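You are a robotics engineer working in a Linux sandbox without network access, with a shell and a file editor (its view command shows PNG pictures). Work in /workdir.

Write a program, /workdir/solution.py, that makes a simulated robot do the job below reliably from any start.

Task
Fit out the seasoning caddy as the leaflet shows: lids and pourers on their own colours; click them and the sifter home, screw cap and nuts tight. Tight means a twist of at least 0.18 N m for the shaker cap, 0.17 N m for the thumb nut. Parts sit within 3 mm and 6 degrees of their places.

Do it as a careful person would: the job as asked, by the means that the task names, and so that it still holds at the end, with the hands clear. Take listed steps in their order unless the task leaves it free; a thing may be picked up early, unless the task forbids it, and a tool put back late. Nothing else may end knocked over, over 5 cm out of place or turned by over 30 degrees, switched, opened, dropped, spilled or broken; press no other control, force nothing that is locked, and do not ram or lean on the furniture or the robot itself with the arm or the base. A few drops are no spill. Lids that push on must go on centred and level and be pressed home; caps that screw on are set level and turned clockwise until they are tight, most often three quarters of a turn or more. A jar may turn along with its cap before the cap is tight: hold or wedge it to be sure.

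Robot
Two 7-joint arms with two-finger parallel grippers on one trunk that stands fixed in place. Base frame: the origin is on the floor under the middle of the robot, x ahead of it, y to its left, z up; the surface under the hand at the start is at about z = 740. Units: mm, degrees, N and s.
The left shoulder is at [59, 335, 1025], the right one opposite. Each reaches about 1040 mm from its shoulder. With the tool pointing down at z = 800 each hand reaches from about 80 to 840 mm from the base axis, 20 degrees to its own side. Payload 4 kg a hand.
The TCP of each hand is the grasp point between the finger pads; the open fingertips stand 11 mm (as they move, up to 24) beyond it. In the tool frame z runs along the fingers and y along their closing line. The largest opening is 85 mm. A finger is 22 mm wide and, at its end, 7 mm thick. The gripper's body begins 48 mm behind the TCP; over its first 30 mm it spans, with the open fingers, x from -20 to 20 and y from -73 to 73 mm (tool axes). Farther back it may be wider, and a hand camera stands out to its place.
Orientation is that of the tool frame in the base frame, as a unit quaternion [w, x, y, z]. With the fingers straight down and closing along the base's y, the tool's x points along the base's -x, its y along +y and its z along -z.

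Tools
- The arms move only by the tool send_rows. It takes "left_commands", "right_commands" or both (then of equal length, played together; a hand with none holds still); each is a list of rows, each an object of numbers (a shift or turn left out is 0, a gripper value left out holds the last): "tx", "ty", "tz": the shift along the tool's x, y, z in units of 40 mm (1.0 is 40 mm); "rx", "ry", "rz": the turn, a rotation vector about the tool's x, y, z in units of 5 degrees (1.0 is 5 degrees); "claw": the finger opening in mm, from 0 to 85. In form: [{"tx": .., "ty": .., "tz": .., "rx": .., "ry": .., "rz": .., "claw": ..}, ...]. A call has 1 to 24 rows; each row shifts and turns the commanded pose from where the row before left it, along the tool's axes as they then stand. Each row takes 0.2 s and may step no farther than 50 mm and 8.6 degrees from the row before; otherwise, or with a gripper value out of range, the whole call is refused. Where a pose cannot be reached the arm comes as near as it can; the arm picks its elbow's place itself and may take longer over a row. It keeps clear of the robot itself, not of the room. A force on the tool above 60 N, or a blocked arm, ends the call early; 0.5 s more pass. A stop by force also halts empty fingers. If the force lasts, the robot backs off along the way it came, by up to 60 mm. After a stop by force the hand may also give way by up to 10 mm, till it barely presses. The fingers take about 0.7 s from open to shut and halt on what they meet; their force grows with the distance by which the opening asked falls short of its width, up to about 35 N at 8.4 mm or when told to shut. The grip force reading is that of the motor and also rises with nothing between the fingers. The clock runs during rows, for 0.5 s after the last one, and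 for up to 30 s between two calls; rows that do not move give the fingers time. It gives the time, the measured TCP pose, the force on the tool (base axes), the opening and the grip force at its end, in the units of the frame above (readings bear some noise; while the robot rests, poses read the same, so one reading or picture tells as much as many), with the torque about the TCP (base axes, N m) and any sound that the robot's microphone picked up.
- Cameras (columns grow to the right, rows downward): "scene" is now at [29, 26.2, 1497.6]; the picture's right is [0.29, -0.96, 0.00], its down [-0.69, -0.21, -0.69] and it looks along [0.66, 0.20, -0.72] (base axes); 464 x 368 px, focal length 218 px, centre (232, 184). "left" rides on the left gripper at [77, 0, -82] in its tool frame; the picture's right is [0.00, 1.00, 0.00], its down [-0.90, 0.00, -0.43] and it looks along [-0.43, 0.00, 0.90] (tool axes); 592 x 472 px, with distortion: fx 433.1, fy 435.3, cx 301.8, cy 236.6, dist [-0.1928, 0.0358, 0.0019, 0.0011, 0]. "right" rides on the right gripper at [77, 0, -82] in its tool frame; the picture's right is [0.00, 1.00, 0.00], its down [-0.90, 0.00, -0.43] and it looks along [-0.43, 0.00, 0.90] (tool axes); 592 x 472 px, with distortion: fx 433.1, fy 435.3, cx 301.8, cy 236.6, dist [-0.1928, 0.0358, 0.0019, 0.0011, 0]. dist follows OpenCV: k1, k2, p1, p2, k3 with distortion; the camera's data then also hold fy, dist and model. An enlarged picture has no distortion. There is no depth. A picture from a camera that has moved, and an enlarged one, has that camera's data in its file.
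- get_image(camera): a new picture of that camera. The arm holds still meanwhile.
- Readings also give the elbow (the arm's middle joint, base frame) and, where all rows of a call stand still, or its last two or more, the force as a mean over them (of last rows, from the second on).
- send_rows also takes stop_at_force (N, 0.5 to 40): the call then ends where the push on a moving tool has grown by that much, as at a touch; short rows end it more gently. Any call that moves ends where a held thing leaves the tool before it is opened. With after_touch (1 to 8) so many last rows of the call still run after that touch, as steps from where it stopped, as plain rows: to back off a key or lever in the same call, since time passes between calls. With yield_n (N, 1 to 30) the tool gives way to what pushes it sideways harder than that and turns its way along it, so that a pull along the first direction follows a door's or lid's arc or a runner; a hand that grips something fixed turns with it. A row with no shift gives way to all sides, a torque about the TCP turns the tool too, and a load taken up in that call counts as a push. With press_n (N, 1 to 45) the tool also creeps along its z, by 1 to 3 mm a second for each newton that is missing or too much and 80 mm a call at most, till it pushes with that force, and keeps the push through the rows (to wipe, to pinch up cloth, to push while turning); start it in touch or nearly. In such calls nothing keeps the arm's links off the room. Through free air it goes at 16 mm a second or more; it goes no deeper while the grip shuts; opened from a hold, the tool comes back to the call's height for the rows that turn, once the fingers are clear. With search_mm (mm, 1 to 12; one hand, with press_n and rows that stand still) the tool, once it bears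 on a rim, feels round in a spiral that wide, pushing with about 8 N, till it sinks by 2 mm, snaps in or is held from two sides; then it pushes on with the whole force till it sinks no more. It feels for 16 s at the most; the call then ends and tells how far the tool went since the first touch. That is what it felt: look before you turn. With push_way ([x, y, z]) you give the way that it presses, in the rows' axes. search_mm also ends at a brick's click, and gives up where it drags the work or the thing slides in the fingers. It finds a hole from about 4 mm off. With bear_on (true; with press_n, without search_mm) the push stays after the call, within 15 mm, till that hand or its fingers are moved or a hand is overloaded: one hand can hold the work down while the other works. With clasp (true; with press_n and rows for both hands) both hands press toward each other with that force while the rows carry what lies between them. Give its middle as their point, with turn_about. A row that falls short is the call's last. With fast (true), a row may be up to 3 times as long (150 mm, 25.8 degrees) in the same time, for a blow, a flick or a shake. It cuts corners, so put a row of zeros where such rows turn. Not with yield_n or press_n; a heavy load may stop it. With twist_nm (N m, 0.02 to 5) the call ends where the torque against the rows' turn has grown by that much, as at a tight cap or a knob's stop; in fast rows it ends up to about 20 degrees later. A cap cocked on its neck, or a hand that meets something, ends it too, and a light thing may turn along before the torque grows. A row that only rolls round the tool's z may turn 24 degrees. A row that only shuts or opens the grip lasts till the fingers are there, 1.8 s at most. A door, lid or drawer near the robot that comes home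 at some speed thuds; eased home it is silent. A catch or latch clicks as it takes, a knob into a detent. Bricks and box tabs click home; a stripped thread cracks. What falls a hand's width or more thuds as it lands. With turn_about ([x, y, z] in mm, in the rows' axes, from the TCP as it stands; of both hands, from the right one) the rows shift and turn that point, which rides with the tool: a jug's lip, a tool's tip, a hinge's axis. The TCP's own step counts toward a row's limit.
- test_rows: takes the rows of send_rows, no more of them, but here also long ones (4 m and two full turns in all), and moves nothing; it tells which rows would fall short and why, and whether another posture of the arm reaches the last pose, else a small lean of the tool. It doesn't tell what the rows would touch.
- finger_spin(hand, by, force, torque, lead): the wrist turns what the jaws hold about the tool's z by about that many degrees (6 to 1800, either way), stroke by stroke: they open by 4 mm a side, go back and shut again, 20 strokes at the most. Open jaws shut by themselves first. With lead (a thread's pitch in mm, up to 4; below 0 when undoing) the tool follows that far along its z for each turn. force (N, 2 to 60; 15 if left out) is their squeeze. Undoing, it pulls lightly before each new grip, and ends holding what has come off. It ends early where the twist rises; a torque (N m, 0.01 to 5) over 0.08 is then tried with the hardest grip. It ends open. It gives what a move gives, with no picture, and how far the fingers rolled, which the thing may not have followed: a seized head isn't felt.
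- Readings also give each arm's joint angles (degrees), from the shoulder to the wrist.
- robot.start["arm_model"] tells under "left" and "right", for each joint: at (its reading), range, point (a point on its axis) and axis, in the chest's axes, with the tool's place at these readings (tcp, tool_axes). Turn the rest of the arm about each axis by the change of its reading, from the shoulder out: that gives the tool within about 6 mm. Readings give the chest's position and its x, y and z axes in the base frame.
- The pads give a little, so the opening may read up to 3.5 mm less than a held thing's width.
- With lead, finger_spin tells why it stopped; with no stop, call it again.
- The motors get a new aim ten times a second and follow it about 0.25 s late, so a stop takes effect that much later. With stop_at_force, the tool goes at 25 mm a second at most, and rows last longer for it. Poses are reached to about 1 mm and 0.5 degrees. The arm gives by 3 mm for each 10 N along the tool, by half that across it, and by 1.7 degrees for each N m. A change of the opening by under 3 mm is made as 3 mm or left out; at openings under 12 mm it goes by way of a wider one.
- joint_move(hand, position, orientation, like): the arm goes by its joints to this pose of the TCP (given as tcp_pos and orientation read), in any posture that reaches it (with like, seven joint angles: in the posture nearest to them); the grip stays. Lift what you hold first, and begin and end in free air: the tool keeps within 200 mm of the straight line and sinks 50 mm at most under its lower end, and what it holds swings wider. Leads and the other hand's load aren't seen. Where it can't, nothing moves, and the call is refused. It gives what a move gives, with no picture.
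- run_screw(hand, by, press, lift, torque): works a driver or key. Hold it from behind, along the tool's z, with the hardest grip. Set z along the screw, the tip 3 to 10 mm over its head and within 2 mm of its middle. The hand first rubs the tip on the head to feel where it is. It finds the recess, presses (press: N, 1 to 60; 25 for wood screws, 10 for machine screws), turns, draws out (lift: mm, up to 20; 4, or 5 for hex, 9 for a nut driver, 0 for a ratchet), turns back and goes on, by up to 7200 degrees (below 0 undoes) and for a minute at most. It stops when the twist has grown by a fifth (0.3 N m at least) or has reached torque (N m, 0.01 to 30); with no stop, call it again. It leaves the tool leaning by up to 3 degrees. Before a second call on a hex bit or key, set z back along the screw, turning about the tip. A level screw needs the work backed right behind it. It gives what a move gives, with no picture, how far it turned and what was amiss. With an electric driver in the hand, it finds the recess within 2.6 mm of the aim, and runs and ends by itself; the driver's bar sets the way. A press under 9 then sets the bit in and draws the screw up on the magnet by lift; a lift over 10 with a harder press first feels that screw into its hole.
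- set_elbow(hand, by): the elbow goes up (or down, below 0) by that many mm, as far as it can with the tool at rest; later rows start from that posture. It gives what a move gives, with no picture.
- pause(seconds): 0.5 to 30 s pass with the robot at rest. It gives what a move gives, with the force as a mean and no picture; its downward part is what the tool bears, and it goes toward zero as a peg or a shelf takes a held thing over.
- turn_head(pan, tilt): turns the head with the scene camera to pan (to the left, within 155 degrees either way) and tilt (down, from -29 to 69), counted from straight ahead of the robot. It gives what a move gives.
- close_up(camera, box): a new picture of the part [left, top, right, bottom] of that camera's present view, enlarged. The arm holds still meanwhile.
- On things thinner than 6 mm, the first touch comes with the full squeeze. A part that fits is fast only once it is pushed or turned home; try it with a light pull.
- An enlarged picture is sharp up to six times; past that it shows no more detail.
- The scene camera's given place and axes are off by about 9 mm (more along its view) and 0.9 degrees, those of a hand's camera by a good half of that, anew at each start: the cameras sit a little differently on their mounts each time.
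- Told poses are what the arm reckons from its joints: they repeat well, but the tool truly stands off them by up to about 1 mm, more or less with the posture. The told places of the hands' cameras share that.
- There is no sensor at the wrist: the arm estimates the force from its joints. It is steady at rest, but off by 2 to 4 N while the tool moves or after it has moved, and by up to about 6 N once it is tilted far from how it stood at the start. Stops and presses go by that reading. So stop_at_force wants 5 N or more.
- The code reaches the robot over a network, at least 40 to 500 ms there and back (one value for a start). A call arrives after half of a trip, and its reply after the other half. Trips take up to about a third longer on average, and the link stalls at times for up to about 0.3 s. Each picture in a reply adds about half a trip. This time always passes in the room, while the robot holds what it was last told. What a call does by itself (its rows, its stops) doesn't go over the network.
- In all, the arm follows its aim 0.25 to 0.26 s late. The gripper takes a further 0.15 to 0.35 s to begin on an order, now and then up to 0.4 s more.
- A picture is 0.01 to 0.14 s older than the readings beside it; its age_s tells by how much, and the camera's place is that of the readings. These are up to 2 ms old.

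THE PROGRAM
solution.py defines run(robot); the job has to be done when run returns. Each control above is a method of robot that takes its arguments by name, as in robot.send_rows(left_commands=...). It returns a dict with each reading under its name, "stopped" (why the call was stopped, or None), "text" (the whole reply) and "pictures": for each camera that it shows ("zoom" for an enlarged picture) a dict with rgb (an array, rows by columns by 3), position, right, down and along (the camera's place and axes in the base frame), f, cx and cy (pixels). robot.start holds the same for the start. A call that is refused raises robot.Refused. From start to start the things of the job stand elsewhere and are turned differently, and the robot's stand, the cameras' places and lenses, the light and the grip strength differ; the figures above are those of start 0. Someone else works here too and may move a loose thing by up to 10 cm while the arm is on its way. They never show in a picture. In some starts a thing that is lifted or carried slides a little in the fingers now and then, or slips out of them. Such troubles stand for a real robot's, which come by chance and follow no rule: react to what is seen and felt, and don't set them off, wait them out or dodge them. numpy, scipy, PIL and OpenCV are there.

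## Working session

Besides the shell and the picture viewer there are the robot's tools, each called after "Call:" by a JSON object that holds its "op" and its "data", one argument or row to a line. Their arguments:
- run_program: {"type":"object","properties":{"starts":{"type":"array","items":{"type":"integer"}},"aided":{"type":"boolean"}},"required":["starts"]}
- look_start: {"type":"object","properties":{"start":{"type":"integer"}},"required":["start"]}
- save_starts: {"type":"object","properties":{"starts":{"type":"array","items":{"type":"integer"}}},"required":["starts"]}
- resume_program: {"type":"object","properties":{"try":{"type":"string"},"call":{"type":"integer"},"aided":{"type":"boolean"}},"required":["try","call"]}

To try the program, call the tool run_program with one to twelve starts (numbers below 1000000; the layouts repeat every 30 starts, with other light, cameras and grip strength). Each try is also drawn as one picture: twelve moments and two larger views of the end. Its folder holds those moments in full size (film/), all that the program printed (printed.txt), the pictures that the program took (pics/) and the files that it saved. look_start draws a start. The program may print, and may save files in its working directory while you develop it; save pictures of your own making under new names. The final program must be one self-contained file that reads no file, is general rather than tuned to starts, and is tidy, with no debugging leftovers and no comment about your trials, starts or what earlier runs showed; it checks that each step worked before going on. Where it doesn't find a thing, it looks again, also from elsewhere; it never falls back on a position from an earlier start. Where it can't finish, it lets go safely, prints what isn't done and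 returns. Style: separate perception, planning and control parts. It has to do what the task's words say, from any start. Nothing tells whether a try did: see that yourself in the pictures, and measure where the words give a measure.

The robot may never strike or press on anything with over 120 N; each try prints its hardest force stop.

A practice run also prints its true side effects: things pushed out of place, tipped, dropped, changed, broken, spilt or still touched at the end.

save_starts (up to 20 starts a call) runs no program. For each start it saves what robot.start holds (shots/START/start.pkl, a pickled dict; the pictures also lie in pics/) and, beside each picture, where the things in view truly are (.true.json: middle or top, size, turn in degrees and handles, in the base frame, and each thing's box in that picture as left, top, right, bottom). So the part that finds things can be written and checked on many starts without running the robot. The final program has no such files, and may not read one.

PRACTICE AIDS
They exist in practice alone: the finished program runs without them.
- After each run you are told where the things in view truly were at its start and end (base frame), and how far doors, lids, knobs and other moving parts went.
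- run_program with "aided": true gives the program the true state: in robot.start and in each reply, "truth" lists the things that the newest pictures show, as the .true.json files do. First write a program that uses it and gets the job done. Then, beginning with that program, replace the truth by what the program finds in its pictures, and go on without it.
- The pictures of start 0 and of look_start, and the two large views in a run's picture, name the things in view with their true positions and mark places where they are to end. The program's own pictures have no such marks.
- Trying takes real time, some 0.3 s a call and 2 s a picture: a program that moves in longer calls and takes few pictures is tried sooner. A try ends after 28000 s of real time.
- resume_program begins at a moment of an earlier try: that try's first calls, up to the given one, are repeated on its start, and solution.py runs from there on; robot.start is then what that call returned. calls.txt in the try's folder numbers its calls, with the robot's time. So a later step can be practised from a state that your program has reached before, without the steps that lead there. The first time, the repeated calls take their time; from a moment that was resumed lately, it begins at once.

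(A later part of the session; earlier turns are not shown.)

Call:
{"op": "run_program", "data": {
  "starts": [0,1,3,4,5,6,7,8,9,10],
  "aided": true
}}

```text
start 0: the program ran to its end; ended at 1569 s after 897 calls; force stops 0; side effects: none; picture: runs/033_start0/film.png
truly, at the start (base frame, mm): caddy tray middle [569.0, 213.0, 764.0], turned -77.0 degrees; long divider middle [667.0, 448.0, 767.0], turned -10.0 degrees; short divider middle [674.0, 489.0, 767.0], turned -10.0 degrees; short divider middle [681.0, 530.0, 767.0], turned -10.0 degrees; salt pot middle [760.0, -166.0, 772.0], turned -76.0 degrees; sugar pot middle [672.0, -22.0, 772.0], turned -107.0 degrees; pepper pot middle [667.0, -162.0, 772.0], turned -92.0 degrees; soy cruet middle [894.0, -70.0, 785.0], turned -65.0 degrees; vinegar cruet middle [792.0, -46.0, 785.0], turned -69.0 degrees; chilli shaker middle [855.0, -211.0, 780.0], turned -56.0 degrees; carrying handle middle [770.0, 208.0, 801.0], turned -92.0 degrees; pot lid middle [589.0, -120.0, 753.0], turned -82.0 degrees; pot lid middle [609.0, -255.0, 753.0], turned -69.0 degrees; pot lid middle [590.0, -25.0, 753.0], turned -85.0 degrees; pourer middle [529.0, -40.0, 755.0], turned -84.0 degrees; pourer middle [455.0, -93.0, 755.0], turned -104.0 degrees
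truly, at the end (base frame, mm): caddy tray middle [567.0, 226.0, 764.0], turned -76.0 degrees; long divider middle [568.0, 227.0, 767.0], turned -76.0 degrees; short divider middle [559.0, 261.0, 767.0], turned 14.0 degrees; short divider middle [577.0, 192.0, 767.0], turned 14.0 degrees; salt pot middle [514.0, 287.0, 778.0], turned -41.0 degrees; sugar pot middle [534.0, 218.0, 778.0], turned -93.0 degrees; pepper pot middle [552.0, 149.0, 778.0], turned -57.0 degrees; soy cruet middle [585.0, 306.0, 791.0], turned -20.0 degrees; vinegar cruet middle [602.0, 236.0, 791.0], turned -43.0 degrees; chilli shaker middle [622.0, 166.0, 786.0], turned -77.0 degrees; carrying handle middle [568.0, 228.0, 835.0], turned -76.0 degrees; pot lid middle [514.0, 287.0, 818.0], turned -42.0 degrees; pot lid middle [533.0, 218.0, 818.0], turned -30.0 degrees; pot lid middle [552.0, 149.0, 818.0], turned -75.0 degrees; pourer middle [585.0, 306.0, 843.0], turned -82.0 degrees; pourer middle [602.0, 236.0, 843.0], turned -73.0 degrees
The caddy is fitted out.

start 1: the program ran to its end; ended at 1940 s after 1206 calls; force stops 0; side effects: none; picture: runs/033_start1/film.png
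truly, at the start (base frame, mm): caddy tray middle [605.0, 224.0, 764.0], turned -87.0 degrees; long divider middle [609.0, 454.0, 767.0], turned 6.0 degrees; short divider middle [605.0, 496.0, 767.0], turned 6.0 degrees; short divider middle [600.0, 538.0, 767.0], turned 6.0 degrees; salt pot middle [671.0, -210.0, 772.0], turned -89.0 degrees; sugar pot middle [677.0, -32.0, 772.0], turned -86.0 degrees; pepper pot middle [689.0, -115.0, 772.0], turned -81.0 degrees; soy cruet middle [789.0, -134.0, 785.0], turned -116.0 degrees; vinegar cruet middle [767.0, -37.0, 785.0], turned -86.0 degrees; chilli shaker middle [773.0, -253.0, 780.0], turned -84.0 degrees; carrying handle middle [793.0, 184.0, 801.0], turned -84.0 degrees; pot lid middle [607.0, -109.0, 753.0], turned -85.0 degrees; pot lid middle [588.0, -223.0, 753.0], turned -90.0 degrees; pot lid middle [589.0, -11.0, 753.0], turned -105.0 degrees; pourer middle [448.0, 60.0, 755.0], turned -99.0 degrees; pourer middle [523.0, 0.0, 755.0], turned -71.0 degrees
truly, at the end (base frame, mm): caddy tray middle [616.0, 221.0, 764.0], turned -88.0 degrees; long divider middle [616.0, 221.0, 767.0], turned -88.0 degrees; short divider middle [615.0, 257.0, 767.0], turned 2.0 degrees; short divider middle [617.0, 185.0, 767.0], turned 2.0 degrees; salt pot middle [578.0, 293.0, 778.0], turned -86.0 degrees; sugar pot middle [580.0, 219.0, 778.0], turned -74.0 degrees; pepper pot middle [583.0, 147.0, 778.0], turned -58.0 degrees; soy cruet middle [650.0, 295.0, 791.0], turned -103.0 degrees; vinegar cruet middle [652.0, 223.0, 791.0], turned -64.0 degrees; chilli shaker middle [655.0, 151.0, 786.0], turned -113.0 degrees; carrying handle middle [617.0, 221.0, 835.0], turned -88.0 degrees; pot lid middle [578.0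, 293.0, 817.0], turned -56.0 degrees; pot lid middle [579.0, 219.0, 818.0], turned -62.0 degrees; pot lid middle [583.0, 147.0, 818.0], turned -86.0 degrees; pourer middle [650.0, 295.0, 843.0], turned -68.0 degrees; pourer middle [652.0, 223.0, 843.0], turned -51.0 degrees
Setback with the thumb nut: it did not get tight.
The caddy is fitted out.

start 3: the program ran to its end; ended at 447 s after 285 calls; force stops 0; side effects: caddy cross1 is still touched; picture: runs/033_start3/film.png
truly, at the start (base frame, mm): caddy tray middle [578.0, 203.0, 764.0], turned -96.0 degrees; long divider middle [571.0, 441.0, 767.0], turned -23.0 degrees; short divider middle [588.0, 479.0, 767.0], turned -23.0 degrees; short divider middle [604.0, 518.0, 767.0], turned -23.0 degrees; salt pot middle [704.0, -239.0, 772.0], turned -92.0 degrees; sugar pot middle [662.0, -44.0, 772.0], turned -90.0 degrees; pepper pot middle [716.0, -149.0, 772.0], turned -88.0 degrees; soy cruet middle [828.0, -124.0, 785.0], turned -90.0 degrees; vinegar cruet middle [767.0, -17.0, 785.0], turned -86.0 degrees; chilli shaker middle [787.0, -255.0, 780.0], turned -122.0 degrees; carrying handle middle [759.0, 220.0, 801.0], turned -94.0 degrees; pot lid middle [576.0, -120.0, 753.0], turned -77.0 degrees; pot lid middle [620.0, -249.0, 753.0], turned -69.0 degrees; pot lid middle [581.0, -34.0, 753.0], turned -91.0 degrees; pourer middle [447.0, -50.0, 755.0], turned -93.0 degrees; pourer middle [509.0, -113.0, 755.0], turned -114.0 degrees
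truly, at the end (base frame, mm): caddy tray middle [568.0, 205.0, 764.0], turned -96.0 degrees; long divider middle [569.0, 205.0, 767.0], turned -96.0 degrees; short divider middle [574.0, 241.0, 767.0], turned -6.0 degrees; short divider middle [568.0, 169.0, 838.0], turned -5.0 degrees; salt pot middle [704.0, -239.0, 772.0], turned -92.0 degrees; sugar pot middle [662.0, -44.0, 772.0], turned -90.0 degrees; pepper pot middle [716.0, -149.0, 772.0], turned -88.0 degrees; soy cruet middle [828.0, -124.0, 785.0], turned -90.0 degrees; vinegar cruet middle [767.0, -17.0, 785.0], turned -86.0 degrees; chilli shaker middle [787.0, -255.0, 780.0], turned -122.0 degrees; carrying handle middle [759.0, 220.0, 801.0], turned -94.0 degrees; pot lid middle [576.0, -120.0, 753.0], turned -77.0 degrees; pot lid middle [620.0, -249.0, 753.0], turned -69.0 degrees; pot lid middle [581.0, -34.0, 753.0], turned -91.0 degrees; pourer middle [447.0, -50.0, 755.0], turned -93.0 degrees; sifter middle [490.0, -204.0, 746.0], turned -98.0 degrees
Setback with the short divider: it did not go into its slot.
Setback with the short divider: the right hand fell short of its goal.
Setback with the short divider: the right hand fell short of its goal.
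Setback with the short divider: it did not go into its slot.
Setback with the short divider: the right hand fell short of its goal.
Setback with the short divider: the right hand fell short of its goal.
Setback with the short divider: it did not go into its slot.
Stopped: the short divider could not be fitted. Not done: short divider, black cruet, green cruet, shaker, black pourer, green pourer, sifter, cap, blue pot, pink pot, yellow pot, blue lid, pink lid, yellow lid, handle, thumb nut, thumb nut
The hands are not clear: the right hand fell short of its goal.

start 4: the program ran to its end; ended at 2030 s after 1185 calls; force stops 0; side effects: none; picture: runs/033_start4/film.png
truly, at the start (base frame, mm): caddy tray middle [590.0, 195.0, 764.0], turned -95.0 degrees; long divider middle [556.0, 448.0, 767.0], turned -30.0 degrees; short divider middle [577.0, 484.0, 767.0], turned -30.0 degrees; short divider middle [598.0, 521.0, 767.0], turned -30.0 degrees; salt pot middle [682.0, -205.0, 772.0], turned -108.0 degrees; sugar pot middle [685.0, -42.0, 772.0], turned -68.0 degrees; pepper pot middle [680.0, -123.0, 772.0], turned -90.0 degrees; soy cruet middle [856.0, -62.0, 785.0], turned -91.0 degrees; vinegar cruet middle [774.0, -53.0, 785.0], turned -66.0 degrees; chilli shaker middle [781.0, -206.0, 780.0], turned -65.0 degrees; carrying handle middle [730.0, 207.0, 801.0], turned -96.0 degrees; pot lid middle [603.0, -119.0, 753.0], turned -94.0 degrees; pot lid middle [586.0, -241.0, 753.0], turned -105.0 degrees; pot lid middle [582.0, -30.0, 753.0], turned -83.0 degrees; pourer middle [460.0, -58.0, 755.0], turned -66.0 degrees; pourer middle [467.0, -118.0, 755.0], turned -63.0 degrees
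truly, at the end (base frame, mm): caddy tray middle [590.0, 196.0, 764.0], turned -95.0 degrees; long divider middle [591.0, 196.0, 767.0], turned -95.0 degrees; short divider middle [594.0, 232.0, 767.0], turned -5.0 degrees; short divider middle [588.0, 160.0, 767.0], turned -5.0 degrees; salt pot middle [561.0, 271.0, 778.0], turned -123.0 degrees; sugar pot middle [555.0, 199.0, 778.0], turned -57.0 degrees; pepper pot middle [550.0, 127.0, 778.0], turned -85.0 degrees; soy cruet middle [632.0, 264.0, 791.0], turned -55.0 degrees; vinegar cruet middle [628.0, 193.0, 791.0], turned -50.0 degrees; chilli shaker middle [620.0, 121.0, 786.0], turned -79.0 degrees; carrying handle middle [591.0, 196.0, 835.0], turned -95.0 degrees; pot lid middle [561.0, 271.0, 818.0], turned -65.0 degrees; pot lid middle [555.0, 199.0, 818.0], turned -66.0 degrees; pot lid middle [549.0, 126.0, 818.0], turned -73.0 degrees; pourer middle [632.0, 264.0, 843.0], turned -34.0 degrees; pourer middle [628.0, 193.0, 843.0], turned -33.0 degrees
Setback with the thumb nut: it did not get tight.
The caddy is fitted out.

start 5: the program ran to its end; ended at 1446 s after 883 calls; force stops 0; side effects: none; picture: runs/033_start5/film.png
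truly, at the start (base frame, mm): caddy tray middle [601.0, 219.0, 764.0], turned -97.0 degrees; long divider middle [587.0, 448.0, 767.0], turned -14.0 degrees; short divider middle [597.0, 489.0, 767.0], turned -14.0 degrees; short divider middle [607.0, 530.0, 767.0], turned -14.0 degrees; salt pot middle [671.0, -252.0, 772.0], turned -78.0 degrees; sugar pot middle [669.0, -8.0, 772.0], turned -101.0 degrees; pepper pot middle [678.0, -125.0, 772.0], turned -117.0 degrees; soy cruet middle [771.0, -177.0, 785.0], turned -62.0 degrees; vinegar cruet middle [806.0, 17.0, 785.0], turned -55.0 degrees; chilli shaker middle [899.0, -192.0, 780.0], turned -96.0 degrees; carrying handle middle [763.0, 247.0, 801.0], turned -94.0 degrees; pot lid middle [588.0, -116.0, 753.0], turned -97.0 degrees; pot lid middle [579.0, -256.0, 753.0], turned -97.0 degrees; pot lid middle [578.0, -37.0, 753.0], turned -90.0 degrees; pourer middle [498.0, -22.0, 755.0], turned -93.0 degrees; pourer middle [508.0, -82.0, 755.0], turned -115.0 degrees
truly, at the end (base frame, mm): caddy tray middle [598.0, 224.0, 764.0], turned -98.0 degrees; long divider middle [599.0, 223.0, 767.0], turned -98.0 degrees; short divider middle [604.0, 259.0, 767.0], turned -8.0 degrees; short divider middle [594.0, 188.0, 767.0], turned -7.0 degrees; salt pot middle [573.0, 299.0, 778.0], turned -55.0 degrees; sugar pot middle [563.0, 228.0, 778.0], turned -108.0 degrees; pepper pot middle [553.0, 156.0, 778.0], turned -120.0 degrees; soy cruet middle [645.0, 289.0, 791.0], turned -68.0 degrees; vinegar cruet middle [637.0, 218.0, 791.0], turned -72.0 degrees; chilli shaker middle [626.0, 147.0, 786.0], turned -141.0 degrees; carrying handle middle [600.0, 224.0, 835.0], turned -98.0 degrees; pot lid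 middle [574.0, 299.0, 818.0], turned -58.0 degrees; pot lid middle [563.0, 228.0, 818.0], turned -57.0 degrees; pot lid middle [554.0, 156.0, 818.0], turned -81.0 degrees; pourer middle [645.0, 289.0, 843.0], turned -63.0 degrees; pourer middle [637.0, 218.0, 843.0], turned -85.0 degrees
Setback with the yellow pot: the right hand was stopped in row 4 (right hand): the held thing left the tool.
The caddy is fitted out.

start 6: the program ran to its end; ended at 2368 s after 1343 calls; force stops 0; side effects: none; picture: runs/033_start6/film.png
truly, at the start (base frame, mm): caddy tray middle [605.0, 210.0, 764.0], turned -88.0 degrees; long divider middle [630.0, 442.0, 767.0], turned 14.0 degrees; short divider middle [620.0, 483.0, 767.0], turned 14.0 degrees; short divider middle [610.0, 523.0, 767.0], turned 14.0 degrees; salt pot middle [766.0, -220.0, 772.0], turned -124.0 degrees; sugar pot middle [689.0, -21.0, 772.0], turned -99.0 degrees; pepper pot middle [663.0, -133.0, 772.0], turned -90.0 degrees; soy cruet middle [761.0, -127.0, 785.0], turned -85.0 degrees; vinegar cruet middle [813.0, -41.0, 785.0], turned -88.0 degrees; chilli shaker middle [858.0, -123.0, 780.0], turned -122.0 degrees; carrying handle middle [762.0, 183.0, 801.0], turned -86.0 degrees; pot lid middle [579.0, -129.0, 753.0], turned -79.0 degrees; pot lid middle [677.0, -250.0, 753.0], turned -99.0 degrees; pot lid middle [575.0, -16.0, 753.0], turned -94.0 degrees; pourer middle [450.0, 13.0, 755.0], turned -71.0 degrees; pourer middle [486.0, -64.0, 755.0], turned -107.0 degrees
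truly, at the end (base frame, mm): caddy tray middle [609.0, 215.0, 764.0], turned -89.0 degrees; long divider middle [610.0, 215.0, 767.0], turned -89.0 degrees; short divider middle [610.0, 251.0, 767.0], turned 1.0 degrees; short divider middle [611.0, 179.0, 767.0], turned 0.0 degrees; salt pot middle [574.0, 286.0, 778.0], turned -93.0 degrees; sugar pot middle [574.0, 214.0, 778.0], turned -92.0 degrees; pepper pot middle [574.0, 143.0, 778.0], turned -69.0 degrees; soy cruet middle [647.0, 289.0, 791.0], turned -74.0 degrees; vinegar cruet middle [648.0, 215.0, 791.0], turned -68.0 degrees; chilli shaker middle [647.0, 143.0, 786.0], turned -165.0 degrees; carrying handle middle [611.0, 214.0, 835.0], turned -90.0 degrees; pot lid middle [574.0, 286.0, 817.0], turned -41.0 degrees; pot lid middle [574.0, 214.0, 818.0], turned -61.0 degrees; pot lid middle [574.0, 143.0, 817.0], turned -86.0 degrees; pourer middle [647.0, 289.0, 843.0], turned -41.0 degrees; pourer middle [648.0, 215.0, 843.0], turned -77.0 degrees
Setback with the thumb nut: it did not get tight.
Setback with the thumb nut: it did not get tight.
The caddy is fitted out.

start 7: the program ran to its end; ended at 1852 s after 1134 calls; force stops 0; side effects: none; picture: runs/033_start7/film.png
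truly, at the start (base frame, mm): caddy tray middle [616.0, 196.0, 764.0], turned -95.0 degrees; long divider middle [584.0, 431.0, 767.0], turned -15.0 degrees; short divider middle [594.0, 472.0, 767.0], turned -15.0 degrees; short divider middle [605.0, 513.0, 767.0], turned -15.0 degrees; salt pot middle [674.0, -202.0, 772.0], turned -92.0 degrees; sugar pot middle [675.0, -45.0, 772.0], turned -97.0 degrees; pepper pot middle [680.0, -123.0, 772.0], turned -90.0 degrees; soy cruet middle [768.0, -106.0, 785.0], turned -91.0 degrees; vinegar cruet middle [771.0, -22.0, 785.0], turned -75.0 degrees; chilli shaker middle [784.0, -247.0, 780.0], turned -113.0 degrees; carrying handle middle [779.0, 235.0, 801.0], turned -92.0 degrees; pot lid middle [597.0, -111.0, 753.0], turned -88.0 degrees; pot lid middle [577.0, -227.0, 753.0], turned -73.0 degrees; pot lid middle [588.0, -30.0, 753.0], turned -76.0 degrees; pourer middle [449.0, 88.0, 755.0], turned -75.0 degrees; pourer middle [469.0, -20.0, 755.0], turned -69.0 degrees
truly, at the end (base frame, mm): caddy tray middle [616.0, 208.0, 764.0], turned -94.0 degrees; long divider middle [617.0, 208.0, 767.0], turned -94.0 degrees; short divider middle [620.0, 244.0, 767.0], turned -4.0 degrees; short divider middle [614.0, 172.0, 767.0], turned -4.0 degrees; salt pot middle [585.0, 281.0, 778.0], turned -86.0 degrees; sugar pot middle [580.0, 209.0, 778.0], turned -91.0 degrees; pepper pot middle [575.0, 138.0, 778.0], turned -74.0 degrees; soy cruet middle [659.0, 277.0, 791.0], turned -86.0 degrees; vinegar cruet middle [655.0, 206.0, 791.0], turned -69.0 degrees; chilli shaker middle [649.0, 133.0, 786.0], turned -144.0 degrees; carrying handle middle [617.0, 207.0, 835.0], turned -94.0 degrees; pot lid middle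 [585.0, 281.0, 817.0], turned -58.0 degrees; pot lid middle [581.0, 209.0, 818.0], turned -44.0 degrees; pot lid middle [575.0, 138.0, 818.0], turned -67.0 degrees; pourer middle [659.0, 277.0, 843.0], turned -44.0 degrees; pourer middle [655.0, 206.0, 843.0], turned -40.0 degrees
Setback with the thumb nut: it did not get tight.
The caddy is fitted out.

start 8: the program ran to its end; ended at 1610 s after 895 calls; force stops 0; side effects: none; picture: runs/033_start8/film.png
truly, at the start (base frame, mm): caddy tray middle [561.0, 212.0, 764.0], turned -98.0 degrees; long divider middle [707.0, 441.0, 767.0], turned 9.0 degrees; short divider middle [701.0, 482.0, 767.0], turned 9.0 degrees; short divider middle [694.0, 524.0, 767.0], turned 9.0 degrees; salt pot middle [686.0, -201.0, 772.0], turned -97.0 degrees; sugar pot middle [677.0, -14.0, 772.0], turned -85.0 degrees; pepper pot middle [713.0, -118.0, 772.0], turned -75.0 degrees; soy cruet middle [815.0, -116.0, 785.0], turned -80.0 degrees; vinegar cruet middle [760.0, 1.0, 785.0], turned -88.0 degrees; chilli shaker middle [769.0, -219.0, 780.0], turned -83.0 degrees; carrying handle middle [736.0, 214.0, 801.0], turned -81.0 degrees; pot lid middle [612.0, -122.0, 753.0], turned -83.0 degrees; pot lid middle [590.0, -230.0, 753.0], turned -76.0 degrees; pot lid middle [596.0, -24.0, 753.0], turned -81.0 degrees; pourer middle [518.0, -14.0, 755.0], turned -69.0 degrees; pourer middle [508.0, -99.0, 755.0], turned -60.0 degrees
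truly, at the end (base frame, mm): caddy tray middle [568.0, 213.0, 764.0], turned -96.0 degrees; long divider middle [568.0, 213.0, 767.0], turned -96.0 degrees; short divider middle [572.0, 248.0, 767.0], turned -6.0 degrees; short divider middle [565.0, 177.0, 767.0], turned -6.0 degrees; salt pot middle [539.0, 287.0, 778.0], turned -103.0 degrees; sugar pot middle [532.0, 215.0, 778.0], turned -91.0 degrees; pepper pot middle [526.0, 145.0, 778.0], turned -60.0 degrees; soy cruet middle [611.0, 280.0, 791.0], turned -55.0 degrees; vinegar cruet middle [604.0, 209.0, 791.0], turned -68.0 degrees; chilli shaker middle [597.0, 137.0, 786.0], turned -100.0 degrees; carrying handle middle [568.0, 212.0, 835.0], turned -96.0 degrees; pot lid middle [539.0, 287.0, 818.0], turned -52.0 degrees; pot lid middle [532.0, 215.0, 818.0], turned -45.0 degrees; pot lid middle [526.0, 145.0, 817.0], turned -69.0 degrees; pourer middle [611.0, 280.0, 843.0], turned -36.0 degrees; pourer middle [604.0, 209.0, 843.0], turned -42.0 degrees
Setback with the handle: the handle did not go down.
The caddy is fitted out.

start 9: the program ran to its end; ended at 2024 s after 1130 calls; force stops 0; side effects: none; picture: runs/033_start9/film.png
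truly, at the start (base frame, mm): caddy tray middle [596.0, 191.0, 764.0], turned -105.0 degrees; long divider middle [719.0, 434.0, 767.0], turned -11.0 degrees; short divider middle [727.0, 476.0, 767.0], turned -11.0 degrees; short divider middle [735.0, 517.0, 767.0], turned -11.0 degrees; salt pot middle [746.0, -245.0, 772.0], turned -81.0 degrees; sugar pot middle [694.0, -46.0, 772.0], turned -96.0 degrees; pepper pot middle [726.0, -140.0, 772.0], turned -76.0 degrees; soy cruet middle [836.0, -114.0, 785.0], turned -98.0 degrees; vinegar cruet middle [781.0, -17.0, 785.0], turned -96.0 degrees; chilli shaker middle [829.0, -207.0, 780.0], turned -89.0 degrees; carrying handle middle [785.0, 207.0, 801.0], turned -85.0 degrees; pot lid middle [612.0, -133.0, 753.0], turned -82.0 degrees; pot lid middle [646.0, -223.0, 753.0], turned -74.0 degrees; pot lid middle [588.0, -36.0, 753.0], turned -89.0 degrees; pourer middle [455.0, -20.0, 755.0], turned -95.0 degrees; pourer middle [484.0, -127.0, 755.0], turned -113.0 degrees
truly, at the end (base frame, mm): caddy tray middle [596.0, 201.0, 764.0], turned -105.0 degrees; long divider middle [597.0, 201.0, 767.0], turned -105.0 degrees; short divider middle [606.0, 236.0, 767.0], turned -15.0 degrees; short divider middle [587.0, 166.0, 767.0], turned -15.0 degrees; salt pot middle [580.0, 280.0, 778.0], turned -66.0 degrees; sugar pot middle [562.0, 210.0, 778.0], turned -101.0 degrees; pepper pot middle [543.0, 141.0, 778.0], turned -70.0 degrees; soy cruet middle [651.0, 261.0, 791.0], turned -93.0 degrees; vinegar cruet middle [632.0, 192.0, 791.0], turned -80.0 degrees; chilli shaker middle [614.0, 122.0, 786.0], turned -136.0 degrees; carrying handle middle [597.0, 202.0, 835.0], turned -105.0 degrees;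 pot lid middle [580.0, 280.0, 818.0], turned -44.0 degrees; pot lid middle [562.0, 210.0, 818.0], turned -46.0 degrees; pot lid middle [543.0, 141.0, 818.0], turned -80.0 degrees; pourer middle [651.0, 261.0, 843.0], turned -55.0 degrees; pourer middle [632.0, 192.0, 843.0], turned -82.0 degrees
Setback with the thumb nut: it did not get tight.
The caddy is fitted out.

start 10: the program ran to its end; ended at 3789 s after 2029 calls; force stops 0; side effects: none; picture: runs/033_start10/film.png
truly, at the start (base frame, mm): caddy tray middle [589.0, 203.0, 764.0], turned -76.0 degrees; long divider middle [595.0, 443.0, 767.0], turned 19.0 degrees; short divider middle [581.0, 482.0, 767.0], turned 19.0 degrees; short divider middle [568.0, 522.0, 767.0], turned 19.0 degrees; salt pot middle [709.0, -254.0, 772.0], turned -97.0 degrees; sugar pot middle [669.0, -31.0, 772.0], turned -83.0 degrees; pepper pot middle [748.0, -149.0, 772.0], turned -80.0 degrees; soy cruet middle [860.0, -47.0, 785.0], turned -121.0 degrees; vinegar cruet middle [764.0, -34.0, 785.0], turned -94.0 degrees; chilli shaker middle [784.0, -237.0, 780.0], turned -88.0 degrees; carrying handle middle [791.0, 182.0, 801.0], turned -87.0 degrees; pot lid middle [580.0, -123.0, 753.0], turned -82.0 degrees; pot lid middle [601.0, -236.0, 753.0], turned -70.0 degrees; pot lid middle [585.0, -37.0, 753.0], turned -99.0 degrees; pourer middle [482.0, -16.0, 755.0], turned -104.0 degrees; pourer middle [507.0, -64.0, 755.0], turned -67.0 degrees
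truly, at the end (base frame, mm): caddy tray middle [603.0, 206.0, 764.0], turned -84.0 degrees; long divider middle [604.0, 206.0, 767.0], turned -84.0 degrees; short divider middle [599.0, 242.0, 767.0], turned 7.0 degrees; short divider middle [608.0, 170.0, 767.0], turned 6.0 degrees; salt pot middle [560.0, 273.0, 778.0], turned -58.0 degrees; sugar pot middle [568.0, 201.0, 778.0], turned -76.0 degrees; pepper pot middle [576.0, 130.0, 778.0], turned -52.0 degrees; soy cruet middle [631.0, 281.0, 791.0], turned -91.0 degrees; vinegar cruet middle [639.0, 208.0, 791.0], turned -86.0 degrees; chilli shaker middle [648.0, 139.0, 786.0], turned -109.0 degrees; carrying handle middle [605.0, 207.0, 835.0], turned -84.0 degrees; pot lid middle [560.0, 273.0, 817.0], turned -47.0 degrees; pot lid middle [567.0, 202.0, 818.0], turned -46.0 degrees; pot lid middle [576.0, 130.0, 817.0], turned -95.0 degrees; pourer middle [631.0, 281.0, 843.0], turned -77.0 degrees; pourer middle [639.0, 208.0, 843.0], turned -43.0 degrees
Setback with the short divider: the left hand was stopped in row 6 (left hand): the held thing left the tool.
Setback with the thumb nut: it did not get tight.
Setback with the thumb nut: it did not get tight.
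Setback with the thumb nut: it did not get tight.
Setback with the thumb nut: it did not get tight.
The caddy is fitted out.
```

```bash
cd /workdir; ls runs | tail -15; wc -l src/*.py; cat dev/lg.sh
```

```text
029_start2
030_start2
030_start8
031_start2
032_start2
033_start0
033_start1
033_start10
033_start3
033_start4
033_start5
033_start6
033_start7
033_start8
033_start9
   132 src/a_geom.py
   260 src/b_models.py
   543 src/c_percept.py
   418 src/d_plan.py
   163 src/e_ctrl.py
   671 src/f_job.py
  2187 total
#!/bin/bash
# lg.sh RUN [grep -v pattern]
grep -v "None | stops so far" /workdir/runs/$1/log.txt | grep -v "${2:-zzzz}" | sed 's/^\[\([0-9]*\) p\([0-9]*\) [0-9]*s\]/\1 p\2/; s/  */ /g' | cut -c1-${W:-150} | head -${N:-140}
```

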